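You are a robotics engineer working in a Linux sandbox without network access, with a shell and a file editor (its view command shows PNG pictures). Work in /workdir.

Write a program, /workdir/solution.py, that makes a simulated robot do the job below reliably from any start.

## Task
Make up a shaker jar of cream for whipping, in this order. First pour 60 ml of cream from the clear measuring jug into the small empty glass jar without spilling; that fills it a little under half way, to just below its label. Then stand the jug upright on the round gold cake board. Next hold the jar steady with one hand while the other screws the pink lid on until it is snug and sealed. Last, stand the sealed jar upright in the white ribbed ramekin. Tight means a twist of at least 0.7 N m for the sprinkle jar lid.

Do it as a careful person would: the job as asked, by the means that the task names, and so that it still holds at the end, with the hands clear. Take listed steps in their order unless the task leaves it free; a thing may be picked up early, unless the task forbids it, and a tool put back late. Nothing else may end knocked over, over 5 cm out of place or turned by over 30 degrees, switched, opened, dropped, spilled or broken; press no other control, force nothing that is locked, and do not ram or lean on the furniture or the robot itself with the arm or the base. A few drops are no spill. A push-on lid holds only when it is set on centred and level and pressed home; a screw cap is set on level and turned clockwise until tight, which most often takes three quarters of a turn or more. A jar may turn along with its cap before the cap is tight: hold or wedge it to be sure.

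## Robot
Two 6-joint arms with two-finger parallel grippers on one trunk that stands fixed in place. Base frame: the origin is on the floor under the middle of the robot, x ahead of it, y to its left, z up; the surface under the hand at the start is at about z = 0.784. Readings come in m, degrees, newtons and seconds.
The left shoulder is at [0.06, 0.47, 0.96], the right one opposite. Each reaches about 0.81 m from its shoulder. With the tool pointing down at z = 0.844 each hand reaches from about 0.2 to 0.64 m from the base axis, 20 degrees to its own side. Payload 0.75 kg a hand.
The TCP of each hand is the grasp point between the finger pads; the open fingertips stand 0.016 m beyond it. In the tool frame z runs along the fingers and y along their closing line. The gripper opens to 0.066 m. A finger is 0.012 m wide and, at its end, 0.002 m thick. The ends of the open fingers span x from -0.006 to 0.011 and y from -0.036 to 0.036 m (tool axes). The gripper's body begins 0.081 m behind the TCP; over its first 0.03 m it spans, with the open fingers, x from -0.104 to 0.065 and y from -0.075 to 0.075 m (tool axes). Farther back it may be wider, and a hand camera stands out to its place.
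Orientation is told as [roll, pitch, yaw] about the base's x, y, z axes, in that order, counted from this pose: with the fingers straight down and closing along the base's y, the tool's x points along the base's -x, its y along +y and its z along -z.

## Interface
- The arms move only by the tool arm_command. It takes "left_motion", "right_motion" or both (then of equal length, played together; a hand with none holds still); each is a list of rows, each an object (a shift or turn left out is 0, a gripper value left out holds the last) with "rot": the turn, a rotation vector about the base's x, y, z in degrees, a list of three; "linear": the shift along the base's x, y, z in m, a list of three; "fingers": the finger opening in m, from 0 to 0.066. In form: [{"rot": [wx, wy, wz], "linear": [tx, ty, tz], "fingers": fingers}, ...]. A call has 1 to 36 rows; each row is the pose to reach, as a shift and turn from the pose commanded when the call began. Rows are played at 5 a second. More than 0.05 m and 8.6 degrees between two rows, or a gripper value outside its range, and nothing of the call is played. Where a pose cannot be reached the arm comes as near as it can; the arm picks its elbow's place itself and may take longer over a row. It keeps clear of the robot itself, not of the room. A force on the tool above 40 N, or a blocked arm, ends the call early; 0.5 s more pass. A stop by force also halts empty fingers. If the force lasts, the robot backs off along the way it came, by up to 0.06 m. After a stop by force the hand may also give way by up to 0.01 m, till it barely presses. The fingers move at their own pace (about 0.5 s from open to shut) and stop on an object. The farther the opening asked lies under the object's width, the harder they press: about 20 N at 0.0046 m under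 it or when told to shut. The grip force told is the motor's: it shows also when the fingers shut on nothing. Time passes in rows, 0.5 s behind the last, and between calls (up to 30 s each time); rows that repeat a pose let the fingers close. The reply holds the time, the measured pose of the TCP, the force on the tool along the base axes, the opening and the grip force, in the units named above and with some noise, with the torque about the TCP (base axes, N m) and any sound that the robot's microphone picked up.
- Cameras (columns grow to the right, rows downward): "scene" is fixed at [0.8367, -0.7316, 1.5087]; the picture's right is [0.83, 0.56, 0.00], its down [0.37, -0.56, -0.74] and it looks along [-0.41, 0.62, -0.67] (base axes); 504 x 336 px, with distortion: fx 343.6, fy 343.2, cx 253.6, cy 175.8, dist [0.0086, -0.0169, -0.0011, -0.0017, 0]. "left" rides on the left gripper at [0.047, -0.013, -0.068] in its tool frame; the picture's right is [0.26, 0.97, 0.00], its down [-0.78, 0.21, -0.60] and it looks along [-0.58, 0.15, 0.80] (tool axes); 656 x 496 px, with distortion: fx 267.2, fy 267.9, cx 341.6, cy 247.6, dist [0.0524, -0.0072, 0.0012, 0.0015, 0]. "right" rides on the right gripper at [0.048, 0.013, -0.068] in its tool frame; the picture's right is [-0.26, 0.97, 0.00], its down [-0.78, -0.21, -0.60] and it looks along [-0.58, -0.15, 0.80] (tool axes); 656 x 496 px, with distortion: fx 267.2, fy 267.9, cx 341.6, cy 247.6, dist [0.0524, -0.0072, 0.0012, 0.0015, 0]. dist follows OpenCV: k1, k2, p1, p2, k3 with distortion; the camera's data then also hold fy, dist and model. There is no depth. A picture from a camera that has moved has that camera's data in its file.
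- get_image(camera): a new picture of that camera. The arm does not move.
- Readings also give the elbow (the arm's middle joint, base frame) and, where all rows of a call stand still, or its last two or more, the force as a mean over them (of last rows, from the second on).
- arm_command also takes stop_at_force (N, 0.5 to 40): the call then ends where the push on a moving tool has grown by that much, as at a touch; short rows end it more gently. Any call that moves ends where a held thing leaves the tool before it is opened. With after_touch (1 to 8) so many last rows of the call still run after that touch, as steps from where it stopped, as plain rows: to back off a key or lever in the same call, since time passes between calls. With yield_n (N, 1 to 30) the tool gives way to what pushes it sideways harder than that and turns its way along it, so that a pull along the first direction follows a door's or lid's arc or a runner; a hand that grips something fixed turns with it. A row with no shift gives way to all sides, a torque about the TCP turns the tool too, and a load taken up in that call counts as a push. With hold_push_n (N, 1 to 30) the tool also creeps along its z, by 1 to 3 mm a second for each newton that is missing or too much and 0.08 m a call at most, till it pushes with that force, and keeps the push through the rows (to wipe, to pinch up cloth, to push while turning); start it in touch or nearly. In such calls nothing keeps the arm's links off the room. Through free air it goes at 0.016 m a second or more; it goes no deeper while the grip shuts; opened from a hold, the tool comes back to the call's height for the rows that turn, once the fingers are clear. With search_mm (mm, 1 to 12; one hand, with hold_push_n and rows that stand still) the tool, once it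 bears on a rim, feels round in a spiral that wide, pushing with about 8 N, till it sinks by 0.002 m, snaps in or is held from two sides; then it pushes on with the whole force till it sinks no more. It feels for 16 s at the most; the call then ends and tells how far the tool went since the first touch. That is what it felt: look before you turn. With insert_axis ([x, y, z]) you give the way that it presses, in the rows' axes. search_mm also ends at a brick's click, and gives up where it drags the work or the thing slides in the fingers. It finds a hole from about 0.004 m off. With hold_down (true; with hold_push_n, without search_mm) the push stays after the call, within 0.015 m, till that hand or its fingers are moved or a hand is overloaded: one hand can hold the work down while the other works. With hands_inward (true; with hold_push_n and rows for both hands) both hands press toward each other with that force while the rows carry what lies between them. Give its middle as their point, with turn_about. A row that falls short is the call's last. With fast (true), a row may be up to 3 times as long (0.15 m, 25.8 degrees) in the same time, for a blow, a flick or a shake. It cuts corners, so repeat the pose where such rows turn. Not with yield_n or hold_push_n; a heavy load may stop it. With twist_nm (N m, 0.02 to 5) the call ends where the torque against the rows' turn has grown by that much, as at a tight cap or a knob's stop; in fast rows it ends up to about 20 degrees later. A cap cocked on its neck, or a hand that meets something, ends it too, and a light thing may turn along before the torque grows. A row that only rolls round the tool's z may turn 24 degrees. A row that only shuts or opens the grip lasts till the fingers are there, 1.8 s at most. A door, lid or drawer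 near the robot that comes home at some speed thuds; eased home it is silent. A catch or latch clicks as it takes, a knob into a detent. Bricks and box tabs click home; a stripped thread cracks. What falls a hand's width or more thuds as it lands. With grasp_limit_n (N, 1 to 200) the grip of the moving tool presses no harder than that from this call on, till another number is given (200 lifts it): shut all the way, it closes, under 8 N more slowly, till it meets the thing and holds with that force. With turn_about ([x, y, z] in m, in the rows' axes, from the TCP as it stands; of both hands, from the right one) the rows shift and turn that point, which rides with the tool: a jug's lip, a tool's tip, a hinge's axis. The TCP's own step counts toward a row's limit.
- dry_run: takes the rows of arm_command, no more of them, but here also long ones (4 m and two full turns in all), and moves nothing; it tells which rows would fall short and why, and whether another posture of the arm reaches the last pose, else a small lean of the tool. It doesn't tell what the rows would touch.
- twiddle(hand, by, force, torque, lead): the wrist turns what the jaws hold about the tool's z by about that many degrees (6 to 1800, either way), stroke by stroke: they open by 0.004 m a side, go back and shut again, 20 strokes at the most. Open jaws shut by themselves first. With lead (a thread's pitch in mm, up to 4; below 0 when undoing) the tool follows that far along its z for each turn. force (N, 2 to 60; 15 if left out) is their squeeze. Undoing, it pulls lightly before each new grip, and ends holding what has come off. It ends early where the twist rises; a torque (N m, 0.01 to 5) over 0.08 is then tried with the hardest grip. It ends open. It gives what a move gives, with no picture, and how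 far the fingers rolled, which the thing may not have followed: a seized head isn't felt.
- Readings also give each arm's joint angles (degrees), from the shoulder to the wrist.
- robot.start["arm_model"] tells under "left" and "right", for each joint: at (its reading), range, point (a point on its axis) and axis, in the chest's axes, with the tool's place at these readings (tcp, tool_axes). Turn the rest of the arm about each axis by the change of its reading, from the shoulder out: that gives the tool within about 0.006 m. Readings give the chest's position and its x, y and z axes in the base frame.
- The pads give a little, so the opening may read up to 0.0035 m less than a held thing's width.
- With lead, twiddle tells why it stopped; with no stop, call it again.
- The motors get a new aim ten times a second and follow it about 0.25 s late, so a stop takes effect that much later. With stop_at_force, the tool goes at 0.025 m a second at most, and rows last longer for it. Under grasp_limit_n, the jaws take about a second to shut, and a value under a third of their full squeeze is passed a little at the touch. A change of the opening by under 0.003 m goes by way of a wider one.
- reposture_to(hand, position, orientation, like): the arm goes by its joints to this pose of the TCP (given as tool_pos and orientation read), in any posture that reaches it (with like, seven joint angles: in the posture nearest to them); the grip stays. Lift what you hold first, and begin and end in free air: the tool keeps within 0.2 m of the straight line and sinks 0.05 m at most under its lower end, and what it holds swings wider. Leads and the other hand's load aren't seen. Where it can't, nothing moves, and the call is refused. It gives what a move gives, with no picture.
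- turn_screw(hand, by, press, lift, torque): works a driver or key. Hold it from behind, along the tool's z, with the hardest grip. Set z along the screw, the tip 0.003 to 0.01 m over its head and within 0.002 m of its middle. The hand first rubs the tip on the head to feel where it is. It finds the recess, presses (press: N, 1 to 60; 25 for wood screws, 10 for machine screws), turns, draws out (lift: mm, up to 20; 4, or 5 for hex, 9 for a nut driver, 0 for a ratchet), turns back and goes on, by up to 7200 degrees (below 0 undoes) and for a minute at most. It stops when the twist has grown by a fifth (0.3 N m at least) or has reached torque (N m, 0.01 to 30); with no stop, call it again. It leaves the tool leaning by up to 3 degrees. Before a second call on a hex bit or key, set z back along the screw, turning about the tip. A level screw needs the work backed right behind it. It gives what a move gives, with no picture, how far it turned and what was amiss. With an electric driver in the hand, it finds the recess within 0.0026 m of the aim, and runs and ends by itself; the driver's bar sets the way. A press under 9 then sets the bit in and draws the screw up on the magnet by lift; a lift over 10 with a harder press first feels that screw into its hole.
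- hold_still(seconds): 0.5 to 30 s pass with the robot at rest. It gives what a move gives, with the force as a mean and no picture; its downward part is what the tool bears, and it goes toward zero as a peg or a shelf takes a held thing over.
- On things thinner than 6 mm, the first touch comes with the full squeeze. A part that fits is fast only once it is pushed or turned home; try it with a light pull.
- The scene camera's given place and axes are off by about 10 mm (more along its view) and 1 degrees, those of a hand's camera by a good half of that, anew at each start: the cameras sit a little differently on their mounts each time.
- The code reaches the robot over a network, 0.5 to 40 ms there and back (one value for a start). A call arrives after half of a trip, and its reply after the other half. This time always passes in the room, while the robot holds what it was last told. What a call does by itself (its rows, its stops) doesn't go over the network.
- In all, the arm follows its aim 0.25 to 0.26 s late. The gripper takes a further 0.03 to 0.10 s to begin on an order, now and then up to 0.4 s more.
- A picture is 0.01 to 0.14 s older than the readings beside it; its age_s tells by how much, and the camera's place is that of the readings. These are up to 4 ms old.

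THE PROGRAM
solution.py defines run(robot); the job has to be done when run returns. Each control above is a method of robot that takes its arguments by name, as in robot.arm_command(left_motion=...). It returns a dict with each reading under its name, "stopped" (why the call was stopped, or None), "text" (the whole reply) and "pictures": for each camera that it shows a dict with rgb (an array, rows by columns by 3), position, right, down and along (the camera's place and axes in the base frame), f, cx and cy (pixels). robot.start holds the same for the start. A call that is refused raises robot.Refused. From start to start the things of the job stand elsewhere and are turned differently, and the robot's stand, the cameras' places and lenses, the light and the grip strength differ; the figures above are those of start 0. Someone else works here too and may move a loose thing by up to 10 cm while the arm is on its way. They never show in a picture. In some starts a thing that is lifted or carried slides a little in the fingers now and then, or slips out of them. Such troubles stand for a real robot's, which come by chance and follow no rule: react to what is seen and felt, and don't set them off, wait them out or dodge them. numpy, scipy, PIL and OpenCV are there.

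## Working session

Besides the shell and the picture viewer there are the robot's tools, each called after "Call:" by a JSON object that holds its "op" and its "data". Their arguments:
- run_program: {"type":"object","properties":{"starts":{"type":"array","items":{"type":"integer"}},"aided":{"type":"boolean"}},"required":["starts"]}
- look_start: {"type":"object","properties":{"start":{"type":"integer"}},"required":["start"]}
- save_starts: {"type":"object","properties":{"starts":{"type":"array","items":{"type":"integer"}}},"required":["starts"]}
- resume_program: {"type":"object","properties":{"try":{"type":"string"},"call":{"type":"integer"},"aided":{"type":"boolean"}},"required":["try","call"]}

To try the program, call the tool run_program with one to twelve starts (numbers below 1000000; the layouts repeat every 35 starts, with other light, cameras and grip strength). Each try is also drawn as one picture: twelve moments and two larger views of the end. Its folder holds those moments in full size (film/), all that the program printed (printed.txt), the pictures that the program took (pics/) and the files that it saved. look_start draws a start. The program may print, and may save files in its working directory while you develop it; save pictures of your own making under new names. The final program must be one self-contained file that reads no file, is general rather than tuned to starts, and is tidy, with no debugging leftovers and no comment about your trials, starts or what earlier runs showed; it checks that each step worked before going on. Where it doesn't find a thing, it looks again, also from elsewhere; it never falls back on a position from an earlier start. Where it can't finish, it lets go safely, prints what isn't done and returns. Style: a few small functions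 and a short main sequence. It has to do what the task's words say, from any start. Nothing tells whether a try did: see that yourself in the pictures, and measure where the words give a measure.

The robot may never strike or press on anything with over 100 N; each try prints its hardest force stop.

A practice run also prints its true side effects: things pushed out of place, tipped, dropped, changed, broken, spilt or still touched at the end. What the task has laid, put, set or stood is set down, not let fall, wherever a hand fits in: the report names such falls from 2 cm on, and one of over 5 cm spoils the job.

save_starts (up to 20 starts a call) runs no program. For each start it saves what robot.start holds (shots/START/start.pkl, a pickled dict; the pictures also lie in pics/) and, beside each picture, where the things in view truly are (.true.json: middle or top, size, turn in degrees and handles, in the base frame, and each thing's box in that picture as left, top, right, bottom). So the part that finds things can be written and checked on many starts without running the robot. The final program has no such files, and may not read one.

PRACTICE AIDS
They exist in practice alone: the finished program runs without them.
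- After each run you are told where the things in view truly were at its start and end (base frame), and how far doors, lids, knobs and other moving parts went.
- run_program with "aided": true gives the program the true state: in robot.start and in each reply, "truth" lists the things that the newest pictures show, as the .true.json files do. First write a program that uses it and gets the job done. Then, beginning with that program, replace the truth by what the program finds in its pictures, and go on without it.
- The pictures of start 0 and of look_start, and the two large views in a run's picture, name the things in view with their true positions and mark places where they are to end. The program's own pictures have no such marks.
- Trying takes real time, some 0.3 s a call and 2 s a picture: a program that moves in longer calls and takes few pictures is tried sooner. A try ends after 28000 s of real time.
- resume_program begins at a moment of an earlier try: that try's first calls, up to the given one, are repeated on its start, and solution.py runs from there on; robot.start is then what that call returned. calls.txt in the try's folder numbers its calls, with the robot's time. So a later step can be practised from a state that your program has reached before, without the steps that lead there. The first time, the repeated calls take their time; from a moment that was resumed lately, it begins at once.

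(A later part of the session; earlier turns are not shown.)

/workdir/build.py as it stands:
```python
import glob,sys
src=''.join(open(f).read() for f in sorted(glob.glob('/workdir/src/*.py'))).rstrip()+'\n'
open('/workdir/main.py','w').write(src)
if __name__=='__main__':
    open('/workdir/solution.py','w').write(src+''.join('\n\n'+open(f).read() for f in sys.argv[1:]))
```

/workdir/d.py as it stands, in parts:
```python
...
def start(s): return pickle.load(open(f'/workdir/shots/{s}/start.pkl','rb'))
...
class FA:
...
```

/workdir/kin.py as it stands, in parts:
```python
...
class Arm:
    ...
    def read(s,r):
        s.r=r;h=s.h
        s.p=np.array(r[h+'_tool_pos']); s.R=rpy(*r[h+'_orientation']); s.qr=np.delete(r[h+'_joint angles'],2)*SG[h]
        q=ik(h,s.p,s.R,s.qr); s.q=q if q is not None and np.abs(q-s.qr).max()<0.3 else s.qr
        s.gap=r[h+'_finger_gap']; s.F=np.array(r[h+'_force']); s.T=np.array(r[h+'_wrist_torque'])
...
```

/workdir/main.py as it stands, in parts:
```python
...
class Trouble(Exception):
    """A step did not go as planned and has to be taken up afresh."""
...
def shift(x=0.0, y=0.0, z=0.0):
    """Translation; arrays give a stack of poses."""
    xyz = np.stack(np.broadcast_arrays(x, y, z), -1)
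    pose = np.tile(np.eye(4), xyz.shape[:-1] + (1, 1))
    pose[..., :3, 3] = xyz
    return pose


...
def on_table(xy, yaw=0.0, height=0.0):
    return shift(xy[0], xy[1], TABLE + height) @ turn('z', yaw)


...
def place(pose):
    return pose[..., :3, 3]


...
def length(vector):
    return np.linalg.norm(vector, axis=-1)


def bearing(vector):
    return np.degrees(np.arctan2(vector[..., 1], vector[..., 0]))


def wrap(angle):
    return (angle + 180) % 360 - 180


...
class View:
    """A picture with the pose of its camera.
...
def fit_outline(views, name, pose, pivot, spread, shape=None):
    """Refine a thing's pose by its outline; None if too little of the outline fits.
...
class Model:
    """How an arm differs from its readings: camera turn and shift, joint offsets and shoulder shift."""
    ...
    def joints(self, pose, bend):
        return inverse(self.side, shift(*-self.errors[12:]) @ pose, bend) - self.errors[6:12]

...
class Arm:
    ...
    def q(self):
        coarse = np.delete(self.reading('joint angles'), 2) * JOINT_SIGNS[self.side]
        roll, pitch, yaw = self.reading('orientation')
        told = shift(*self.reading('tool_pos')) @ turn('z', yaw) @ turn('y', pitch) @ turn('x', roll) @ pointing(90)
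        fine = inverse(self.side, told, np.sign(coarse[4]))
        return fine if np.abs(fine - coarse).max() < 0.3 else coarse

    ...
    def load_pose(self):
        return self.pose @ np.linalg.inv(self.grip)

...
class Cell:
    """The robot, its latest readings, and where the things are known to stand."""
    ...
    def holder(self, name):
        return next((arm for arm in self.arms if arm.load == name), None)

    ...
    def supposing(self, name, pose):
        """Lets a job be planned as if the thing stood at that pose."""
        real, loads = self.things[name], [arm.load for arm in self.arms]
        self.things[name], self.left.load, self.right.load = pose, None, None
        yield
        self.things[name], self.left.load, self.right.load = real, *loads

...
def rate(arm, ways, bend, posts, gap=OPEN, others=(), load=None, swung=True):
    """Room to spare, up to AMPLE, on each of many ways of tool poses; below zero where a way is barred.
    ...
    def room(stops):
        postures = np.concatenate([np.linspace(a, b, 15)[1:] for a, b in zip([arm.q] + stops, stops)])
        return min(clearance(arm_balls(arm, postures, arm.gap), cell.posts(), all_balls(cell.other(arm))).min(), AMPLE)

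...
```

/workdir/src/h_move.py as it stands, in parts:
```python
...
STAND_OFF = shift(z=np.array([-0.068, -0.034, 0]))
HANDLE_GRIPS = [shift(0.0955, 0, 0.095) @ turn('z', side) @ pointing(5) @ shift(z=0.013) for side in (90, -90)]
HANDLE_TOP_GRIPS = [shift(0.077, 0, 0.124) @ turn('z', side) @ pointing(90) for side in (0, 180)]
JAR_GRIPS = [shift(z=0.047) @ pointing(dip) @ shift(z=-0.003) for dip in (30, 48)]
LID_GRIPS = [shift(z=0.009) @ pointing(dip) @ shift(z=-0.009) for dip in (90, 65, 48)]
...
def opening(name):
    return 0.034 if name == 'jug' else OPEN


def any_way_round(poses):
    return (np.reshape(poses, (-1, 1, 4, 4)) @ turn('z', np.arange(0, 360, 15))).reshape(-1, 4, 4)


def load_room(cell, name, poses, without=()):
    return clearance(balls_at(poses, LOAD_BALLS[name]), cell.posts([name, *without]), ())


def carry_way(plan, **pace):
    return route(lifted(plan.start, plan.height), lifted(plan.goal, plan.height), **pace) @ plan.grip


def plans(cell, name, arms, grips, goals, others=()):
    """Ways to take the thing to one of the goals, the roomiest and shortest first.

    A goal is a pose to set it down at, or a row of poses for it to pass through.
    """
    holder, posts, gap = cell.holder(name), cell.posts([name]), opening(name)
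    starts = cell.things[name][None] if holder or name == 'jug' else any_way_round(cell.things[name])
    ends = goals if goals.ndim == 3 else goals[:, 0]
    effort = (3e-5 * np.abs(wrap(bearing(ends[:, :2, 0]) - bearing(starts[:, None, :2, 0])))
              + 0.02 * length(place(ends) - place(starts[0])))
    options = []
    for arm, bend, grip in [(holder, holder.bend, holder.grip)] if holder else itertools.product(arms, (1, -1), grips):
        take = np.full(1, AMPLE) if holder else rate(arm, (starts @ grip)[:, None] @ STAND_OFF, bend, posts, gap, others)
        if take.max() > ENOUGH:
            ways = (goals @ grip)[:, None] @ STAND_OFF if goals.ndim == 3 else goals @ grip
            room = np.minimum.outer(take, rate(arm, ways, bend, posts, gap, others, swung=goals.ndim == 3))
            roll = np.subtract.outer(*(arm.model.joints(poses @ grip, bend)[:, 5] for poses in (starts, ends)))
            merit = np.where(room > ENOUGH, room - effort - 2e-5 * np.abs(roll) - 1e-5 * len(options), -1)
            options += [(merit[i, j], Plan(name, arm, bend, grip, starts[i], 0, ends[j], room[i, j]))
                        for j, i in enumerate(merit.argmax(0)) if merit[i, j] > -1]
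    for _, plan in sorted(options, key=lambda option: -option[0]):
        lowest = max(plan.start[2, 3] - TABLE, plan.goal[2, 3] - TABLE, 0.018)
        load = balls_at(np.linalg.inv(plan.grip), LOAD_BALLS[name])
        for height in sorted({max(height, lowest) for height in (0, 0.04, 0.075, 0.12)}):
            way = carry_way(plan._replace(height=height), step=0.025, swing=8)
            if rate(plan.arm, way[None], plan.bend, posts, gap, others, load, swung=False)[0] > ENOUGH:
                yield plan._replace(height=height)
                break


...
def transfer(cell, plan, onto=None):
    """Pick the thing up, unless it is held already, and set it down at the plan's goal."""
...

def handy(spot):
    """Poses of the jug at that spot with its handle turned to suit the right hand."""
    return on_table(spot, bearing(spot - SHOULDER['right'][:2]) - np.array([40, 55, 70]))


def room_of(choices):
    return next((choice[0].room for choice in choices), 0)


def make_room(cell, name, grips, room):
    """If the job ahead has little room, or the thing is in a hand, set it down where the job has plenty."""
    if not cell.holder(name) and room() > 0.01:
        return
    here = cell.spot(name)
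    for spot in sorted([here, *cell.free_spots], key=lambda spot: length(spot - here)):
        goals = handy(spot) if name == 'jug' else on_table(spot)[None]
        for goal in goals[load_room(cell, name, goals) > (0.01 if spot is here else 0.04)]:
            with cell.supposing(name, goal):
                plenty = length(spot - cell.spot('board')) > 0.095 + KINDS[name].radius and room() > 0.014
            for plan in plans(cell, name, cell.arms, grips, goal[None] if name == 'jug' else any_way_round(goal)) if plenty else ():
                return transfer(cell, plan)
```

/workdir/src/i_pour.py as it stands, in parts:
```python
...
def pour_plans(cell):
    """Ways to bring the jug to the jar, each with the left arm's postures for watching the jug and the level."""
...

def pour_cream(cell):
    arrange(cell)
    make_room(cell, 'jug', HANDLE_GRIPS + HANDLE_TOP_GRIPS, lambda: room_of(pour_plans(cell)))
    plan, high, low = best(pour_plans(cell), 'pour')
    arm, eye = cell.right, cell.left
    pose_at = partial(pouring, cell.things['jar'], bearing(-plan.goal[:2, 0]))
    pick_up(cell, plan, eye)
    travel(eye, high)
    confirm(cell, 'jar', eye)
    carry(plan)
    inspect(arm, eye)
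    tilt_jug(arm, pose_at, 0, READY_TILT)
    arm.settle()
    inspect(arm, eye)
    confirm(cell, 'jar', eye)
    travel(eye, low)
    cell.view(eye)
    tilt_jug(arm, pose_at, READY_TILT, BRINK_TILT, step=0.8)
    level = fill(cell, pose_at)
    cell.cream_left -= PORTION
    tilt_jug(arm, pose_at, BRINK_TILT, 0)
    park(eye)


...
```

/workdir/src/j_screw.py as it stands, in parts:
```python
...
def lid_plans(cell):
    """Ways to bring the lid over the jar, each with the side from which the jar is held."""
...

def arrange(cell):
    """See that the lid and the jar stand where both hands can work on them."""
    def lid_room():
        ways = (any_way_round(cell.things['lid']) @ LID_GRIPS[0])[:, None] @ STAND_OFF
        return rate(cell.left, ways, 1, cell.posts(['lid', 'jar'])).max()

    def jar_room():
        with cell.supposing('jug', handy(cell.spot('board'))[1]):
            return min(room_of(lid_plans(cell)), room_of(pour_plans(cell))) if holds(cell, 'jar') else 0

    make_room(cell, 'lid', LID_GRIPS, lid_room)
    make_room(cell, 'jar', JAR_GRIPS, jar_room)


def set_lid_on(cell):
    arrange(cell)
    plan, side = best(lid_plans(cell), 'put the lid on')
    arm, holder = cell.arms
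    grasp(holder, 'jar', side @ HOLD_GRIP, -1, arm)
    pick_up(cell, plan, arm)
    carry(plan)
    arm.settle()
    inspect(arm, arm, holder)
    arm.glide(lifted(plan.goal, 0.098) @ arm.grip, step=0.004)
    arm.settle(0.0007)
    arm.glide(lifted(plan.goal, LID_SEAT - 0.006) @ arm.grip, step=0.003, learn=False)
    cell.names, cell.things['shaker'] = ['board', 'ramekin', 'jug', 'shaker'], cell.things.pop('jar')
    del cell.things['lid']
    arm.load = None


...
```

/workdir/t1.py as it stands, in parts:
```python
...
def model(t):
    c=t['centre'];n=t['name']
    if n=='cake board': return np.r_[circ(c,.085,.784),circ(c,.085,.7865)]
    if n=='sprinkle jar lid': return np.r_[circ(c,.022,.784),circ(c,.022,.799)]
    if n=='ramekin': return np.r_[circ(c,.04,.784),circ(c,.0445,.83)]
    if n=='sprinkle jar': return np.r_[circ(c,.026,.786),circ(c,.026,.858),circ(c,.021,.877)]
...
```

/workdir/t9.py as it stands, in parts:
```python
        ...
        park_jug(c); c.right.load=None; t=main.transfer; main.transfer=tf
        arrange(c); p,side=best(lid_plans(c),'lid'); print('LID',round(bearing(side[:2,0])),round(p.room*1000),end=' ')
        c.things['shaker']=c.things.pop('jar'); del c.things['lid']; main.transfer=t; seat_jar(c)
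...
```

```bash
cd /workdir && python - <<'E'
p='/workdir/src/h_move.py'; s=open(p).read()
s=s[:s.index('def handy')]+'''def room_of(choices):
    return next((choice[0].room for choice in choices), 0)


def resting_poses(cell, name):
    """Poses at which the thing could be set down on the table, the nearest first; the jug's suit the right hand."""
    here = cell.spot(name)
    for spot in sorted([here, *cell.free_spots], key=lambda spot: length(spot - here)):
        poses = on_table(spot, bearing(spot - SHOULDER['right'][:2]) - np.array([60, 45] if name == 'jug' else [0]))
        if length(spot - cell.spot('board')) > 0.095 + KINDS[name].radius:
            yield from poses[load_room(cell, name, poses) > (0.01 if spot is here else 0.04)]


def make_room(cell, name, grips, room):
    """If the job ahead has little room, or the thing is in a hand, set it down where the job has more."""
    for wanted in (0.014, 0.008):
        if not cell.holder(name) and room() > 0.75 * wanted:
            return
        for pose in resting_poses(cell, name):
            with cell.supposing(name, pose):
                better = room() > wanted
            goals = pose[None] if name == 'jug' else any_way_round(pose)
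            if better and (plan := next(plans(cell, name, cell.arms, grips, goals), None)):
                return transfer(cell, plan)


'''
s=s.replace('''def carry_way(''','''def take_room(arm, name, grip, bend, others=()):
    """The poses as which the thing may be gripped, and for each the room there is to do so."""
    pose, posts = arm.cell.things[name], arm.cell.posts([name])
    if arm.load == name:
        return arm.load_pose[None], np.array([AMPLE])
    poses = pose[None] if name == 'jug' else any_way_round(pose)
    return poses, rate(arm, (poses @ grip)[:, None] @ STAND_OFF, bend, posts, opening(name), others)


def carry_way(''')
a=s.index("    starts = cell.things[name][None]"); b=s.index("        if take.max()")
s=s[:a]+'''    ends, options = goals if goals.ndim == 3 else goals[:, 0], []
    for arm, bend, grip in [(holder, holder.bend, holder.grip)] if holder else itertools.product(arms, (1, -1), grips):
        starts, take = take_room(arm, name, grip, bend, others)
'''+s[b:]
a=s.index("            roll = "); b=s.index("            options +=")
s=s[:a]+'''            effort = cdist(*(arm.model.joints(poses @ grip, bend) for poses in (starts, ends)))
            merit = np.where(room > ENOUGH, room - 3e-5 * effort - 1e-5 * len(options), -1)
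'''+s[b:]
open(p,'w').write(s)
p='/workdir/src/j_screw.py'; s=open(p).read()
a=s.index("def arrange"); b=s.index("def set_lid_on")
s=s[:a]+'''def lid_room(cell):
    with cell.supposing('jug', on_table(cell.spot('board'), -45)):
        return room_of(lid_plans(cell))


def bring_lid_in_reach(cell):
    make_room(cell, 'lid', LID_GRIPS, lambda: take_room(cell.left, 'lid', LID_GRIPS[0], 1)[1].max())


'''+s[b:]
s=s.replace("    arrange(cell)\n","    bring_lid_in_reach(cell)\n    make_room(cell, 'jar', JAR_GRIPS, lambda: room_of(lid_plans(cell)))\n")
open(p,'w').write(s)
p='/workdir/src/i_pour.py'; s=open(p).read()
s=s.replace("""def pour_cream(cell):
    arrange(cell)
    make_room(cell, 'jug', HANDLE_GRIPS + HANDLE_TOP_GRIPS, lambda: room_of(pour_plans(cell)))
""","""def arrange(cell):
    \"\"\"See that the jug, the lid and the jar stand where the hands can work with them.\"\"\"
    make_room(cell, 'jug', HANDLE_GRIPS + HANDLE_TOP_GRIPS,
              lambda: max(take_room(cell.right, 'jug', HANDLE_GRIPS[0], -1)[1][0], room_of(pour_plans(cell))))
    bring_lid_in_reach(cell)
    make_room(cell, 'jar', JAR_GRIPS, lambda: (room := lid_room(cell)) and min(room, room_of(pour_plans(cell))))


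def pour_cream(cell):
    arrange(cell)
""")
open(p,'w').write(s)
E
sed -i "s/arrange(c); p,side=best/bring_lid_in_reach(c); make_room(c,'jar',JAR_GRIPS,lambda:room_of(lid_plans(c))); p,side=best/" t9.py
timeout 550 python t9.py
```

```text
0 [jug r+1 HANDLE_TOP0 [ 0.34 -0.24]->[ 0.34 -0.24] turn -78 h18 r20] [jar r+1 JAR0 [ 0.54 -0.04]->[0.44 0.06] turn 10 h18 r20] POUR r-1 HANDLE0  -19 h27 r20] jug r-1 HANDLE0  -35 h27 r20] LID 45 15 shaker l+1 SHAKER3  35 h75 r20] 1s
1 [jug r+1 HANDLE_TOP0 [ 0.34 -0.26]->[ 0.34 -0.26] turn -86 h18 r20] [lid l+1 LID1 [0.4  0.06]->[0.44 0.06] turn 25 h18 r20] POUR r-1 HANDLE0  -7 h27 r20] jug r-1 HANDLE0  -30 h75 r20] LID 75 18 shaker r+1 SHAKER3  0 h75 r20] 1s
2 [jug r+1 HANDLE_TOP0 [ 0.28 -0.13]->[ 0.28 -0.13] turn -101 h18 r20] [jar l+1 JAR1 [0.23 0.11]->[0.32 0.03] turn 48 h18 r20] POUR r-1 HANDLE0  -27 h27 r20] jug r-1 HANDLE0  -15 h27 r20] LID 75 19 shaker l+1 SHAKER0  12 h75 r20] 1s
3 [jug r+1 HANDLE_TOP0 [ 0.36 -0.28]->[ 0.36 -0.28] turn -49 h18 r20] [jar l+1 JAR0 [0.27 0.02]->[0.32 0.03] turn 3 h18 r20] POUR r-1 HANDLE0  -3 h27 r20] jug r-1 HANDLE0  -60 h75 r16] LID 75 20 shaker l+1 SHAKER3  42 h75 r20] 1s
4 [jug r+1 HANDLE_TOP1 [ 0.3  -0.35]->[ 0.3  -0.35] turn 139 h18 r20] POUR r-1 HANDLE0  -16 h27 r19] jug r-1 HANDLE0  -25 h27 r20] LID 75 12 shaker l+1 SHAKER2  15 h75 r20] 1s
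5 [jug r+1 HANDLE_TOP0 [ 0.36 -0.17]->[ 0.36 -0.17] turn -38 h18 r20] POUR r-1 HANDLE0  -26 h27 r20] jug r-1 HANDLE0  -20 h27 r20] LID 45 14 shaker l+1 SHAKER2  45 h75 r20] 1s
6 POUR r-1 HANDLE0  -22 h27 r20] jug r-1 HANDLE0  -15 h27 r20] LID 75 20 shaker l+1 SHAKER3  45 h75 r20] 1s
7 [jug r+1 HANDLE_TOP0 [ 0.28 -0.19]->[ 0.28 -0.19] turn 68 h18 r20] POUR r-1 HANDLE0  -62 h27 r20] jug r-1 HANDLE0  -35 h27 r20] LID 75 11 shaker l+1 SHAKER2  15 h75 r20] 1s
8 [jug r+1 HANDLE_TOP0 [ 0.28 -0.14]->[ 0.28 -0.14] turn 50 h18 r20] [jar l+1 JAR1 [0.23 0.03]->[0.32 0.03] turn 18 h18 r20] POUR r-1 HANDLE0  -27 h27 r20] jug r-1 HANDLE0  -15 h27 r20] LID 75 20 shaker l+1 SHAKER3  27 h75 r20] 1s
9 [jug r+1 HANDLE_TOP0 [ 0.37 -0.35]->[ 0.37 -0.35] turn 50 h18 r20] [lid l+1 LID1 [ 0.4 -0. ]->[ 0.38 -0.  ] turn -4 h18 r20] [jar r+1 JAR0 [ 0.45 -0.15]->[ 0.29 -0.03] turn 18 h18 r20] POUR r-1 HANDLE0  18 h27 r20] jug r-1 HANDLE0  -40 h27 r20] LID 75 14 shaker l+1 SHAKER3  57 h75 r20] 3s
10 [jug r+1 HANDLE_TOP0 [ 0.29 -0.37]->[ 0.29 -0.37] turn -116 h18 r20] [lid l+1 LID1 [ 0.4  -0.01]->[ 0.38 -0.  ] turn -4 h18 r20] [jar r+1 JAR0 [ 0.42 -0.12]->[ 0.29 -0.03] turn 18 h18 r20] POUR r-1 HANDLE0  6 h27 r19] jug r-1 HANDLE0  -45 h75 r20] LID 75 14 shaker r+1 SHAKER3  -48 h75 r20] 3s
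11 POUR r-1 HANDLE0  -28 h27 r20] jug r-1 HANDLE0  -40 h27 r20] LID 75 19 shaker l+1 SHAKER3  45 h75 r20] 1s
12 [jug r+1 HANDLE_TOP1 [ 0.29 -0.29]->[ 0.29 -0.29] turn 104 h18 r20] [lid l+1 LID1 [ 0.4  -0.02]->[ 0.38 -0.  ] turn -4 h18 r20] [jar r+1 JAR0 [ 0.45 -0.16]->[ 0.29 -0.03] turn 18 h18 r20] POUR r-1 HANDLE0  -8 h27 r20] jug r-1 HANDLE0  -45 h27 r20] LID 75 14 shaker l+1 SHAKER3  57 h75 r20] 3s
13 [jug r+1 HANDLE_TOP0 [ 0.3  -0.19]->[ 0.3  -0.19] turn -56 h18 r20] [jar l+1 JAR0 [0.27 0.  ]->[ 0.32 -0.  ] turn 2 h18 r20] POUR r-1 HANDLE0  -20 h27 r20] jug r-1 HANDLE0  -30 h27 r20] LID 75 20 shaker l+1 SHAKER3  58 h75 r20] 1s
14 [jug r+1 HANDLE_TOP1 [ 0.3  -0.19]->[ 0.3  -0.19] turn 138 h18 r20] [jar l+1 JAR1 [0.32 0.16]->[0.32 0.12] turn -8 h18 r20] POUR r-1 HANDLE0  -19 h27 r20] jug r-1 HANDLE0  -45 h27 r20] LID 75 17 shaker l+1 SHAKER3  68 h75 r20] 1s
15 [jug r+1 HANDLE_TOP0 [ 0.35 -0.24]->[ 0.35 -0.24] turn 32 h18 r20] [jar l+1 JAR0 [ 0.28 -0.06]->[ 0.32 -0.03] turn -0 h18 r20] POUR r-1 HANDLE0  -9 h27 r20] jug r-1 HANDLE0  -45 h27 r20] LID 75 16 shaker r+1 SHAKER3  -45 h75 r20] 1s
16 [jar l+1 JAR0 [ 0.42 -0.01]->[ 0.35 -0.  ] turn -1 h18 r20] POUR r+1 HANDLE0  34 h27 r18] jug r+1 HANDLE0  -10 h27 r20] LID 75 20 shaker l+1 SHAKER3  46 h75 r20] 1s
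17 POUR r-1 HANDLE1  135 h27 r16] jug r-1 HANDLE1  -70 h27 r20] LID 75 14 shaker l+1 SHAKER3  60 h75 r19] 1s
18 [lid l+1 LID1 [0.4 0.1]->[0.44 0.09] turn -19 h18 r13] [jar l+1 JAR1 [ 0.4  -0.03]->[ 0.32 -0.03] turn -15 h18 r20] POUR r-1 HANDLE1  -60 h120 r15] jug r-1 HANDLE1  15 h120 r20] LID 75 15 shaker l+1 SHAKER3  60 h75 r20] 1s
19 [jug r+1 HANDLE_TOP1 [ 0.39 -0.26]->[ 0.39 -0.26] turn 175 h18 r20] POUR r-1 HANDLE0  -23 h27 r20] jug r-1 HANDLE0  -25 h27 r20] LID 75 19 shaker l+1 SHAKER1  15 h75 r20] 1s
20 [jug r+1 HANDLE_TOP0 [ 0.34 -0.22]->[ 0.34 -0.22] turn -110 h18 r20] POUR r-1 HANDLE0  -12 h27 r20] jug r-1 HANDLE0  -30 h27 r20] LID 75 8 shaker r+1 SHAKER3  15 h75 r20] 2s
21 [jug r+1 HANDLE_TOP0 [ 0.41 -0.3 ]->[ 0.41 -0.3 ] turn 33 h18 r20] [jar r+1 JAR1 [ 0.52 -0.08]->[ 0.32 -0.03] turn 45 h18 r20] POUR r-1 HANDLE0  4 h27 r20] jug r-1 HANDLE0  -45 h27 r20] LID 75 15 shaker l+1 SHAKER3  45 h75 r20] 1s
22 POUR r-1 HANDLE0  -25 h27 r16] jug r-1 HANDLE0  -25 h27 r20] LID 75 6 shaker l+1 SHAKER3  30 h75 r20] 2s
23 [jug r+1 HANDLE_TOP0 [ 0.36 -0.11]->[ 0.36 -0.11] turn -118 h18 r20] [jar l+1 JAR1 [0.56 0.06]->[0.41 0.03] turn -35 h18 r20] POUR r-1 HANDLE0  -20 h27 r20] jug r-1 HANDLE0  -45 h27 r17] LID 45 17 shaker l+1 SHAKER3  35 h75 r20] 1s
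24 [jug r+1 HANDLE_TOP0 [ 0.41 -0.25]->[ 0.41 -0.25] turn -38 h18 r20] [lid l+1 LID1 [0.54 0.1 ]->[0.5  0.12] turn -6 h18 r20] [jar l+1 JAR0 [0.61 0.06]->[0.41 0.06] turn 12 h18 r17] POUR r-1 HANDLE0  -22 h27 r20] jug r-1 HANDLE0  -40 h75 r20] LID 45 18 shaker r+1 SHAKER3  -42 h75 r20] 1s
25 [jug r+1 HANDLE_TOP0 [ 0.27 -0.12]->[ 0.27 -0.12] turn 66 h18 r20] [lid l+1 LID1 [0.4  0.17]->[0.44 0.18] turn 0 h18 r17] POUR r-1 HANDLE0  -39 h27 r20] jug r-1 HANDLE0  -35 h27 r20] LID 60 15 shaker l+1 SHAKER3  -30 h75 r20] 1s
26 [jug r+1 HANDLE_TOP0 [ 0.28 -0.21]->[ 0.28 -0.21] turn -94 h18 r20] [jar l+1 JAR0 [0.37 0.02]->[ 0.35 -0.  ] turn -1 h18 r20] POUR r-1 HANDLE0  -20 h27 r20] jug r-1 HANDLE0  -0 h27 r20] LID 60 20 shaker l+1 SHAKER2  31 h75 r20] 1s
27 POUR r-1 HANDLE0  -6 h27 r20] jug r-1 HANDLE0  -60 h27 r19] LID 75 20 shaker l+1 SHAKER3  60 h75 r20] 1s
28 [jar r+1 JAR0 [ 0.52 -0.1 ]->[ 0.32 -0.03] turn 30 h18 r20] POUR r-1 HANDLE0  -10 h27 r18] jug r-1 HANDLE0  -45 h27 r20] LID 75 16 shaker l+1 SHAKER3  45 h75 r20] 1s
29 [lid l+1 LID2 [0.53 0.1 ]->[0.53 0.15] turn -7 h18 r12] POUR r-1 HANDLE0  -3 h27 r20] jug r-1 HANDLE0  -35 h75 r20] LID 60 14 shaker r+1 SHAKER3  -15 h75 r18] 1s
30 [lid l+1 LID2 [0.45 0.2 ]->[0.44 0.18] turn -15 h18 r9] POUR r+1 HANDLE1  10 h27 r14] jug r+1 HANDLE1  -55 h27 r20] LID 45 16 shaker l+1 SHAKER2  30 h75 r20] 1s
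31 [jug r+1 HANDLE_TOP0 [ 0.28 -0.25]->[ 0.28 -0.25] turn 52 h18 r20] POUR r-1 HANDLE0  -4 h27 r20] jug r-1 HANDLE0  -25 h27 r20] !!!!!!!! no way to lid {'board': array([ 0.52, -0.23]), 'ramekin': array([0.48, 0.02]), 'jug': array([ 0.52, -0.23]), 'jar': array([ 0.27, -0.06]), 'lid': array([0.31, 0.05])}2s
32 [jug r+1 HANDLE_TOP0 [ 0.35 -0.36]->[ 0.35 -0.36] turn -153 h18 r20] [lid l+1 LID1 [ 0.4 -0. ]->[0.41 0.03] turn -5 h18 r20] [jar r+1 JAR0 [ 0.37 -0.07]->[ 0.32 -0.03] turn 15 h18 r20] POUR r-1 HANDLE0  -1 h27 r20] jug r-1 HANDLE0  -35 h40 r20] LID 75 16 shaker r+1 SHAKER3  -45 h75 r20] 1s
33 [jar l+1 JAR1 [ 0.24 -0.1 ]->[ 0.32 -0.03] turn -0 h18 r19] POUR r+1 HANDLE0  12 h27 r15] jug r+1 HANDLE0  -25 h27 r20] LID 75 16 shaker l+1 SHAKER1  30 h75 r20] 1s
34 POUR r-1 HANDLE1  31 h27 r17] jug r-1 HANDLE1  -50 h27 r20] LID 45 20 shaker l+1 SHAKER2  30 h75 r20] 1s
```

```bash
cd /workdir && cat > dbg.py <<'E'
import sys, pickle, time, traceback, os
np.set_printoptions(suppress=True, linewidth=250, precision=1)
_N = {'measuring jug': 'jug', 'sprinkle jar': 'jar', 'sprinkle jar lid': 'lid', 'cake board': 'board', 'ramekin': 'ramekin', 'candle cup': 'cup'}
_S = dict(n=0, truth={}, views=[], cell=None, t0=time.time())
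_O = open('o.txt', 'w', buffering=1)
def _p(*a): print(*a, file=_O)
def _stack():
    return '>'.join(f.name for f in traceback.extract_stack() if f.filename == _stack.__code__.co_filename and not f.name.startswith(('_', '<')) and f.name not in ('run', 'call', 'play', 'follow', 'trace', 'attempt'))
def _truth(r):
    out = []
    for t in r.get('truth') or []:
        n = _N.get(t['name'])
        if n:
            v = (*t['centre'], t['yaw'], t['tilt'])
            if _S['truth'].get(n) != v: out.append(f"{n}({v[0]*1000:.0f},{v[1]*1000:.0f},{v[2]*1000-784:.0f} y{v[3]:.0f} t{v[4]})")
            _S['truth'][n] = v
    return ' '.join(out)
_C = {'jug': (0.0147, 0, 0.0725), 'jar': (0, 0, .0465), 'shaker': (0, 0, .0465), 'lid': (0, 0, .0075), 'board': (0, 0, 0), 'ramekin': (0, 0, .023)}
def _bel(n, pose):
    c = place(pose @ shift(*_C[n])) * 1000
    return f"~{n}({c[0]:.1f},{c[1]:.1f},{c[2]-784:.1f} y{bearing(pose[:2,0]):.1f} t{np.degrees(np.arccos(min(1,pose[2,2]))):.1f})"
class _R:
    def __init__(s, r): s.r = r; s.start = r.start; s.Refused = r.Refused
    def __getattr__(s, name):
        def _f(**k):
            _S['n'] += 1
            r = getattr(s.r, name)(**k)
            h = k.get('hand') or k.get('camera') or ('left' if 'left_motion' in k else 'right' if 'right_motion' in k else '')
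            extra = [x for x in r['text'].split('\n') if x and not x.startswith(('left_', 'right_', 'chest', 'clock', 'stops so')) and 'joints allow' not in x and name != 'get_image']
            m = ''; c = _S['cell']
            if h in ('left', 'right') and name != 'get_image':
                c.reply = r; a = getattr(c, h)
                m = f"rows {len(k.get(h+'_motion',[]))} p {place(a.pose)*1000-[0,0,784]} q6 {a.q[5]:.0f} gap {a.gap*1000:.1f} {r[h+'_grip_force']:.0f}N tz {r[h+'_wrist_torque'][2]:.2f} " + (_bel(a.load, a.load_pose) if a.load else '')
            tr = _truth(r)
            if name != 'hold_still' or tr or r.get('stopped'): _p(_S['n'], r.get('clock'), h[:1], _stack(), m, tr, r.get('stopped') or '', ' | '.join(extra)[:200])
            return r
        return _f
_ci = Cell.__init__
def _init(s, robot):
    _S['cell'] = s; _ci(s, robot)
    if os.path.exists('/workdir/tmp/resume.txt') and robot.start['clock'] > 0:
        f = open('/workdir/tmp/resume.txt').read().strip(); d, arms, n = pickle.load(open(f, 'rb')); vars(s).update(d); _S['n'] = n
        for a, (v, e) in zip(s.arms, arms): vars(a).update(v); a.model.errors = e
Cell.__init__ = _init
def _save(tag):
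    c = _S['cell']
    pickle.dump(({k: v for k, v in vars(c).items() if k not in ('robot', 'reply', 'arms', 'left', 'right')}, [({k: v for k, v in vars(a).items() if k not in ('cell', 'model')}, a.model.errors) for a in c.arms], _S['n']), open(f"state_{_S['n']}_{tag}.pkl", 'wb'))
_cv = Cell.view
def _view(s, arm=None, **k):
    v = _cv(s, arm, **k)
    _S['views'].append(dict(n=_S['n'], cam=arm.side if arm else 'scene', tag=_stack(), pose=v.pose, q=v.q, things=dict(s.things), truth=dict(_S['truth']), clock=s.reply['clock'], cream=s.cream_left,
                            arms={a.side: dict(pose=a.pose, load=a.load, grip=a.grip, errors=a.model.errors, gap=a.gap) for a in s.arms}))
    return v
Cell.view = _view
def _wrap(name, before=None, after=None):
    f = globals().get(name)
    if f is None: return
    def _g(*a, **k):
        if before and before(*a, **k) == 'skip': return
        r = f(*a, **k)
        if after: after(r, *a, **k)
        return r
    _g.__doc__ = f.__doc__; globals()[name] = _g
def _desc(p):
    g = [f'{k[:-6]}{i}' for k, v in list(globals().items()) if k.endswith('_GRIPS') for i, x in enumerate(v) if x is p.grip]
    return f"   PLAN {p.name} {p.arm.side} {p.bend:+.0f} {g} {place(p.start)[:2]*1000}->{place(p.goal)[:2]*1000} turn {wrap(bearing(p.goal[:2,0])-bearing(p.start[:2,0])):.0f} h{p.height*1000:.0f} r{p.room*1000:.0f}"
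_wrap('calibrate', after=lambda r, *a: _p('   CALIB', {k: round(float(v), 2) for k, v in r.items()}, *[(x.model.errors / Model.SPREAD) for x in _S['cell'].arms]))
_wrap('take_stock', after=lambda r, c, *a: _p('   STOCK', *[_bel(n, p) for n, p in c.things.items()], 'clutter', (c.clutter * 1000).round().astype(int).tolist(), '\n   TRUE', _S['truth']))
_wrap('fit_outline', after=lambda r, v, n, pose, *a: _p('   FIT', n, fit_outline.last[:2], fit_outline.last[2] * [1, 1, 1, 1e3, 1e3, 1e3], _bel(n, r) if r is not None else 'NONE'))
_wrap('pick_up', before=lambda c, p, *a: _p(_desc(p)))
_wrap('carry', before=lambda p, *a: _p(_desc(p)))
_wrap('cream_level', after=lambda r, *a: _p(f'   LEVEL {r*1000:.1f}'))
_STEPS = ['look_around', 'pour_cream', 'park_jug', 'screw_lid', 'seat_jar']
def _step(name):
    def _b(*a):
        if _S.get('skip') and _S['skip'] != name: return 'skip'
        _S['skip'] = None; _p('STEP', name, f"real {time.time()-_S['t0']:.0f}s"); _save(name)
    _wrap(name, before=_b)
for _x in _STEPS: _step(_x)
_ti = Trouble.__init__
Trouble.__init__ = lambda s, *a: (_ti(s, *a), _p('TROUBLE', *a, '@', _stack()))[0]
_run = run
def run(robot):
    if robot.start['clock'] > 0: _S['skip'] = open('/workdir/tmp/resume.txt').read().strip()[:-4].split('state_')[1].split('_', 1)[1]
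    _p(_truth(robot.start))
    try: _run(_R(robot))
    except Exception: _p(traceback.format_exc()); print(traceback.format_exc()[-300:])
    _p('END', _S['n'], f"real {time.time()-_S['t0']:.0f}s", _S['truth'])
    pickle.dump(_S['views'], open('views.pkl', 'wb'))
E
cat >> d.py <<'E'
def rundir(k): return sorted(glob.glob(f'/workdir/runs/*{k}'))[-1] if not str(k)[:3].isdigit() or '_' in str(k) else sorted(glob.glob(f'/workdir/runs/{k}*'))[-1]
def recs(k):
    R=pickle.load(open(rundir(k)+'/views.pkl','rb'))
    for r in R: r['file']=f"{rundir(k)}/pics/{r['n']:03d}_{r['cam']}"
    return R
def pic(r):
    p=json.load(open(r['file']+'.json')); p['rgb']=cv2.imread(r['file']+'.png')[...,::-1]; return p
def vw(r,arm=None):
    if r['cam']=='scene': return View(pic(r))
    a=arm or FA(r['cam']); a.q=r['q']
    if not arm: a.model.errors=r['arms'][r['cam']]['errors']
    return View(pic(r),a)
E
python build.py dbg.py; cat runs/011_start41/pics/023_left.json; head -5 runs/011_start41/calls.txt | cut -c1-200
```

```text
{"position": [0.2818, 0.2397, 0.9074], "right": [0.9438, 0.2943, -0.151], "down": [0.165, -0.0232, 0.986], "along": [0.2867, -0.9555, -0.0705], "f": 267.2, "cx": 341.6, "cy": 247.6, "fy": 267.9, "dist": [0.0524, -0.0072, 0.0012, 0.0015, 0], "model": "radial", "age_s": 0.046}1 0.0 s get_image
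2 0.8 s reposture_to
3 2.3 s reposture_to
4 9.0 s arm_command
5 11.5 s arm_command
```

Call:
{"op": "run_program", "data": {"starts": [6,0], "aided": true}}

```text
start 6: the program ran to its end; ended at 74 s after 71 calls; force stops 0; side effects: none; picture: runs/014_start6/film.png
truly, at the start (base frame, m): measuring jug middle [0.292, -0.104, 0.856], turned -8.0 degrees; sprinkle jar middle [0.336, 0.073, 0.83], turned -134.0 degrees; cake board middle [0.525, -0.127, 0.785], turned -34.0 degrees; ramekin middle [0.558, 0.105, 0.807], turned 123.0 degrees; sprinkle jar lid middle [0.4, 0.215, 0.791], turned -90.0 degrees; bundled apron middle [0.368, 0.452, 0.844], turned -82.0 degrees; bundled apron middle [0.37, 0.465, 0.806], turned -90.0 degrees
truly, at the end (base frame, m): measuring jug middle [0.292, -0.104, 0.856], turned -8.0 degrees; sprinkle jar middle [0.336, 0.073, 0.83], turned -134.0 degrees; cake board middle [0.525, -0.127, 0.785], turned -34.0 degrees; ramekin middle [0.558, 0.105, 0.807], turned 123.0 degrees; bundled apron middle [0.368, 0.452, 0.844], turned -82.0 degrees; bundled apron middle [0.37, 0.465, 0.806], turned -90.0 degrees
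ile "solution.py", line 853, in survey
    take_stock(cell, views)
    ~~~~~~~~~~^^^^^^^^^^^^^
  File "solution.py", line 1334, in _g
    r = f(*a, **k)
  File "solution.py", line 829, in take_stock
    raise Trouble(f'the {name} is not to be seen')
<run_path>.Trouble: the ramekin is not to be seen

start 0: the program ran to its end; ended at 104 s after 90 calls; force stops 0; side effects: jug is still touched; picture: runs/014_start0/film.png
truly, at the start (base frame, m): measuring jug middle [0.352, -0.231, 0.856], turned 57.0 degrees; sprinkle jar middle [0.542, -0.04, 0.83], turned 31.0 degrees; cake board middle [0.677, -0.231, 0.785], turned -110.0 degrees; ramekin middle [0.612, 0.192, 0.807], turned 134.0 degrees; sprinkle jar lid middle [0.462, 0.15, 0.791], turned -90.0 degrees; bundled apron middle [0.368, 0.452, 0.844], turned -82.0 degrees
truly, at the end (base frame, m): measuring jug middle [0.354, -0.228, 0.874], turned 57.0 degrees; sprinkle jar middle [0.542, -0.04, 0.83], turned 31.0 degrees; cake board middle [0.677, -0.231, 0.785], turned -110.0 degrees; ramekin middle [0.612, 0.192, 0.807], turned 134.0 degrees; sprinkle jar lid middle [0.462, 0.15, 0.791], turned -90.0 degrees; candle cup middle [0.742, 0.05, 0.806], turned -90.0 degrees
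oal, swept(arm, tools, plan.bend), swept(arm, tools[-4:-2], plan.bend))
    ~~~~~^^^^^^^^^^^^^^^^^^^^^^^^^^^^^^^^^^^^^^^^^^^^^^^^^^^^^^^^^^^^^^^^^^^^^^^^^^^^^^^^^^^^^^^^^^^^^^
  File "solution.py", line 888, in watch
    raise Trouble(f'no view of the {name}')
<run_path>.Trouble: no view of the jug
```

```bash
cd /workdir && wc -l main.py; cut -c1-250 runs/014_start6/o.txt | grep -v "view  *$" | tail -50; echo; cut -c1-400 runs/014_start0/o.txt | tail -n +45 | head -60
```

```text
1272 main.py
3 3.8 r look_around>survey>jump rows 0 p [ 365.1 -469.1  393.4] q6 0 gap 66.0 0N tz -0.06    
4 6.1 l look_around>survey>tour>travel>jump rows 0 p [229.   34.3 306.3] q6 -42 gap 66.0 0N tz 0.04    
7 9.0 l look_around>survey>tour>travel>jump rows 0 p [336.1 162.4 279.7] q6 -93 gap 66.0 0N tz -0.31  cup(680,115,22 y-90 t0)  
10 11.5 l look_around>survey>tour>travel>jump rows 0 p [235.8 154.  432.2] q6 -124 gap 66.0 0N tz 0.07    
13 13.9 l look_around>survey>tour>travel>jump rows 0 p [363.   31.6 326.3] q6 -155 gap 66.0 0N tz -0.07    
16 16.4 l look_around>survey>tour>travel>jump rows 0 p [266.4  18.6 281.6] q6 -158 gap 66.0 0N tz 0.08    
19 19.5 l look_around>survey>tour>travel>jump rows 0 p [332.8 206.1 333.6] q6 -103 gap 66.0 0N tz 0.26    
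22 22.6 l look_around>survey>tour>travel>jump rows 0 p [511.6 204.2 369.7] q6 -114 gap 66.0 0N tz 0.29    
25 27.0 l look_around>survey>tour>travel>jump rows 0 p [341.  187.2 413.3] q6 83 gap 66.0 0N tz 0.11    
28 29.7 l look_around>survey>tour>travel>jump rows 0 p [390.9 307.4 423.3] q6 134 gap 66.0 0N tz 0.18    
31 32.4 l look_around>survey>tour>travel>jump rows 0 p [355.8 301.7 274.3] q6 146 gap 66.0 0N tz -0.18    
34 35.2 l look_around>survey>tour>travel>jump rows 0 p [311.5 199.3 282.2] q6 169 gap 66.0 0N tz 0.11    
37 39.1 l look_around>survey>tour>park>travel>jump rows 0 p [359.1 469.  396.1] q6 0 gap 66.0 0N tz -0.03    
38 41.1 r look_around>survey>tour>travel>jump rows 0 p [ 206.9 -245.4  409. ] q6 -30 gap 66.0 0N tz -0.15    
41 43.7 r look_around>survey>tour>travel>jump rows 0 p [ 322.4 -129.9  422.5] q6 -45 gap 66.0 0N tz 0.19    
44 46.7 r look_around>survey>tour>travel>jump rows 0 p [ 426.6 -279.3  369.8] q6 -76 gap 66.0 0N tz -0.14    
47 49.5 r look_around>survey>tour>travel>jump rows 0 p [ 415.2 -153.7  379.2] q6 -152 gap 66.0 0N tz -0.03    
50 52.1 r look_around>survey>tour>travel>jump rows 0 p [465.8 -85.4 329.1] q6 -153 gap 66.0 0N tz -0.10    
53 55.3 r look_around>survey>tour>travel>jump rows 0 p [ 305.3 -179.4  323.7] q6 -155 gap 66.0 0N tz -0.08    
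56 59.9 r look_around>survey>tour>travel>jump rows 0 p [ 253.  -129.2  290.2] q6 61 gap 66.0 0N tz 0.08    
59 62.5 r look_around>survey>tour>travel>jump rows 0 p [258.5  -8.4 275.4] q6 110 gap 66.0 0N tz 0.04    
62 65.2 r look_around>survey>tour>travel>jump rows 0 p [289.8 -66.7 386.5] q6 95 gap 66.0 0N tz -0.19    
65 67.9 r look_around>survey>tour>travel>jump rows 0 p [ 530.7 -241.8  298.7] q6 161 gap 66.0 0N tz 0.24    
68 70.8 r look_around>survey>tour>travel>jump rows 0 p [ 407.5 -252.9  321.9] q6 146 gap 66.0 0N tz 0.26    
71 74.5 r look_around>survey>tour>park>travel>jump rows 0 p [ 364.7 -468.2  388.3] q6 0 gap 66.0 0N tz -0.04    
   CALIB {'board': 0.23, 'jar': 0.23, 'jug': 0.24, 'lid': 0.25} [ 1.   2.2  1.4 -0.8  1.1  0.5  1.3 -0.  -0.9 -1.4 -1.4 -1.9 -0.9  1.3 -1.4] [ 3.8 -0.2 -0.1 -0.3 -0.5  0.6 -3.2 -0.5 -0.9  1.4  0.4 -0.   0.9 -1.3 -1. ]
   FIT board (np.int64(1243), 1243) [ 0.   0.   0.  -0.2 -3.3  0. ] ~board(530.8,-131.3,0.0 y0.0 t0.0)
   FIT ramekin (np.int64(440), 824) [ 0.   0.   0.   1.6 -2.6  0. ] NONE
TROUBLE the ramekin is not to be seen @ look_around>survey>take_stock
Traceback (most recent call last):
  File "solution.py", line 1360, in run
    try: _run(_R(robot))
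         ~~~~^^^^^^^^^^^
  File "solution.py", line 1270, in run
    look_around(cell)
    ~~~~~~~~~~~^^^^^^
  File "solution.py", line 1334, in _g
    r = f(*a, **k)
  File "solution.py", line 858, in look_around
    return survey(cell)
  File "solution.py", line 853, in survey
    take_stock(cell, views)
    ~~~~~~~~~~^^^^^^^^^^^^^
  File "solution.py", line 1334, in _g
    r = f(*a, **k)
  File "solution.py", line 829, in take_stock
    raise Trouble(f'the {name} is not to be seen')
<run_path>.Trouble: the ramekin is not to be seen

END 71 real 160s {'jug': (0.292, -0.104, 0.856, -8.0, 0), 'jar': (0.336, 0.073, 0.83, -134.0, 0), 'board': (0.525, -0.127, 0.785, -34.0, 0), 'ramekin': (0.558, 0.105, 0.807, 123.0, 0), 'lid': (0.4, 0.215, 0.791, -90.0, 0), 'cup': (0.68, 0.115, 0.806,

62 64.1 r look_around>survey>tour>travel>jump rows 0 p [ 463.2 -352.2  297.7] q6 -88 gap 65.9 0N tz 0.00    
64 None r look_around>survey>tour>view    
65 66.5 r look_around>survey>tour>travel>jump rows 0 p [ 399.6 -243.8  304.7] q6 -61 gap 65.9 0N tz -0.10    
67 None r look_around>survey>tour>view    
68 69.6 r look_around>survey>tour>travel>jump rows 0 p [ 393.2 -116.3  413.1] q6 -154 gap 65.9 0N tz 0.14    
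70 None r look_around>survey>tour>view    
71 73.4 r look_around>survey>tour>park>travel>jump rows 0 p [ 364.7 -469.4  392.7] q6 -0 gap 65.9 0N tz 0.00    
   CALIB {'board': 0.27, 'jar': 0.22, 'jug': 0.32, 'lid': 0.24} [-0.3  0.4  0.1 -0.3 -0.3 -1.3 -0.7 -0.1  0.4  0.6 -0.3  0.4  0.   0.3 -0.5] [ 0.3  1.2  0.7 -0.9 -0.2  0.3  0.8  0.4 -0.1 -0.2 -0.5 -0.2 -0.  -0.3  0.1]
   FIT board (np.int64(1121), 1141) [ 0.   0.   0.   1.3 -2.3  0. ] ~board(679.3,-229.3,0.0 y0.0 t0.0)
   FIT ramekin (np.int64(450), 823) [ 0.   0.   0.   1.2 -0.7  0. ] ~ramekin(609.7,192.8,23.0 y0.0 t0.0)
   FIT jug (np.int64(1827), 1913) [0.  0.  0.  1.6 1.8 0. ] ~jug(361.3,-243.2,72.5 y0.0 t0.0)
   FIT jar (np.int64(1201), 1201) [ 0.   0.   0.  -0.7 -0.2  0. ] ~jar(544.3,-38.4,46.5 y0.0 t0.0)
   FIT lid (np.int64(1223), 1263) [ 0.   0.   0.   0.2 -0.1  0. ] ~lid(463.2,151.9,7.5 y0.0 t0.0)
   STOCK ~board(679.3,-229.3,0.0 y0.0 t0.0) ~ramekin(609.7,192.8,23.0 y0.0 t0.0) ~jug(354.4,-230.8,72.5 y58.0 t0.0) ~jar(544.3,-38.4,46.5 y0.0 t0.0) ~lid(463.2,151.9,7.5 y0.0 t0.0) clutter [[875, 42, 32, 60], [742, 52, 27, 60], [878, 90, 25, 60], [883, 185, 26, 60], [295, 317, 51, 100], [358, 316, 52, 100], [418, 327, 46, 100], [455, 355, 38, 100], [284, 353, 32, 100], [352, 357, 41, 100], [400, 3
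   TRUE {'jug': (0.352, -0.231, 0.856, 57.0, 0), 'jar': (0.542, -0.04, 0.83, 31.0, 0), 'board': (0.677, -0.231, 0.785, -110.0, 0), 'ramekin': (0.612, 0.192, 0.807, 134.0, 0), 'lid': (0.462, 0.15, 0.791, -90.0, 0), 'cup': (0.742, 0.05, 0.806, -90.0, 0)}
STEP pour_cream real 160s
   PLAN jug right +1 ['HANDLE_TOP0'] [ 346.6 -243.2]->[ 346.6 -243.2] turn -80 h18 r20
72 79.6 r pour_cream>arrange>make_room>transfer>pick_up>grasp>set_fingers rows 2 p [ 368.3 -470.4  393.9] q6 0 gap 34.0 0N tz 0.06    
73 82.0 l pour_cream>arrange>make_room>transfer>pick_up>grasp>watch>travel>jump rows 0 p [ 242.8 -173.1  270.6] q6 90 gap 65.9 0N tz 0.39    
74 84.2 l pour_cream>arrange>make_room>transfer>pick_up>grasp>watch>travel>swing rows 8 p [ 241.  -183.4  140.4] q6 91 gap 65.9 0N tz -0.44    
75 85.7 r pour_cream>arrange>make_room>transfer>pick_up>grasp>travel>jump rows 0 p [ 378.4 -188.2  273.5] q6 -15 gap 34.0 0N tz -0.06    
76 87.8 r pour_cream>arrange>make_room>transfer>pick_up>grasp>travel>swing rows 8 p [ 387.6 -178.1  191.8] q6 -16 gap 34.0 0N tz 0.02    
78 None l pour_cream>arrange>make_room>transfer>pick_up>grasp>confirm>view    
   FIT jug (np.int64(75), 92) [ 0.   0.   0.   2.2 12.   0. ] ~jug(355.4,-230.5,72.5 y58.0 t0.0)
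79 90.7 r pour_cream>arrange>make_room>transfer>pick_up>grasp>glide rows 6 p [ 385.7 -180.2  154.6] q6 -15 gap 34.0 0N tz 0.02    
80 92.0 r pour_cream>arrange>make_room>transfer>pick_up>grasp>settle rows 4 p [ 387.2 -177.1  160.5] q6 -16 gap 34.0 0N tz 0.05    
81 93.4 r pour_cream>arrange>make_room>transfer>pick_up>grasp>settle rows 4 p [ 386.4 -177.3  157.5] q6 -16 gap 34.0 0N tz -0.02    
82 94.7 r pour_cream>arrange>make_room>transfer>pick_up>grasp>settle rows 4 p [ 387.7 -177.9  158.1] q6 -16 gap 34.0 0N tz -0.02    
84 None l pour_cream>arrange>make_room>transfer>pick_up>grasp>confirm>view    
   FIT jug (np.int64(80), 92) [ 0.   0.   0.  -0.2 10.   0. ] ~jug(355.8,-230.6,72.5 y58.0 t0.0)
85 98.2 r pour_cream>arrange>make_room>transfer>pick_up>grasp>glide rows 9 p [ 386.6 -177.6  123.4] q6 -16 gap 34.0 0N tz -0.02    
86 99.3 r pour_cream>arrange>make_room>transfer>pick_up>grasp>set_fingers rows 2 p [ 386.8 -177.9  123.4] q6 -16 gap 17.5 20N tz -0.07  jug(352,-230,72 y58 t0)  
87 101.4 r pour_cream>arrange>make_room>transfer>pick_up>glide rows 8 p [ 387.5 -178.4  135.9] q6 -16 gap 17.5 20N tz 0.00 ~jug(354.0,-231.6,85.1 y58.1 t0.7) jug(353,-229,83 y57 t2)  
88 102.9 r pour_cream>arrange>make_room>transfer>pick_up>settle rows 4 p [ 387.7 -177.8  143.7] q6 -16 gap 17.5 20N tz 0.00 ~jug(355.1,-230.6,92.0 y58.1 t0.3) jug(354,-228,90 y57 t3)  
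90 None l pour_cream>arrange>make_room>transfer>pick_up>inspect>view    
   FIT jug (np.int64(90), 92) [ 0.2  1.3  0.1 -7.8  0.   2. ] ~jug(358.4,-224.7,91.5 y58.0 t1.1)
TROUBLE no view of the jug @ pour_cream>arrange>make_room>transfer>watch
Traceback (most recent call last):
  File "solution.py", line 1360, in run
    try: _run(_R(robot))
         ~~~~^^^^^^^^^^^
  File "solution.py", line 1272, in run
    step(cell)
    ~~~~^^^^^^
  File "solution.py", line 1334, in _g
    r = f(*a, **k)
  File "solution.py", line 1158, in pour_cream
    arrange(cell)
    ~~~~~~~^^^^^^
  File "solution.py", line 1151, in arrange
    make_room(cell, 'jug', HANDLE_GRIPS + HANDLE_TOP_GRIPS,
    ~~~~~~~~~^^^^^^^^^^^^^^^^^^^^^^^^^^^^^^^^^^^^^^^^^^^^^^
  File "solution.py", line 1080, in make_room
    return transfer(cell, plan)
  File "solution.py", line 1044, in transfer
    watch(eye, plan.name, plan.goal, swept(arm, tools, plan.bend), swept(arm, tools[-4:-2], plan.bend))
    ~~~~~^^^^^^^^^^^^^^^^^^^^^^^^^^^^^^^^^^^^^^^^^^^^^^^^^^^^^^^^^^^^^^^^^^^^^^^^^^^^^^^^^^^^^^^^^^^^^^
  File "solution.py", line 888, in watch
```

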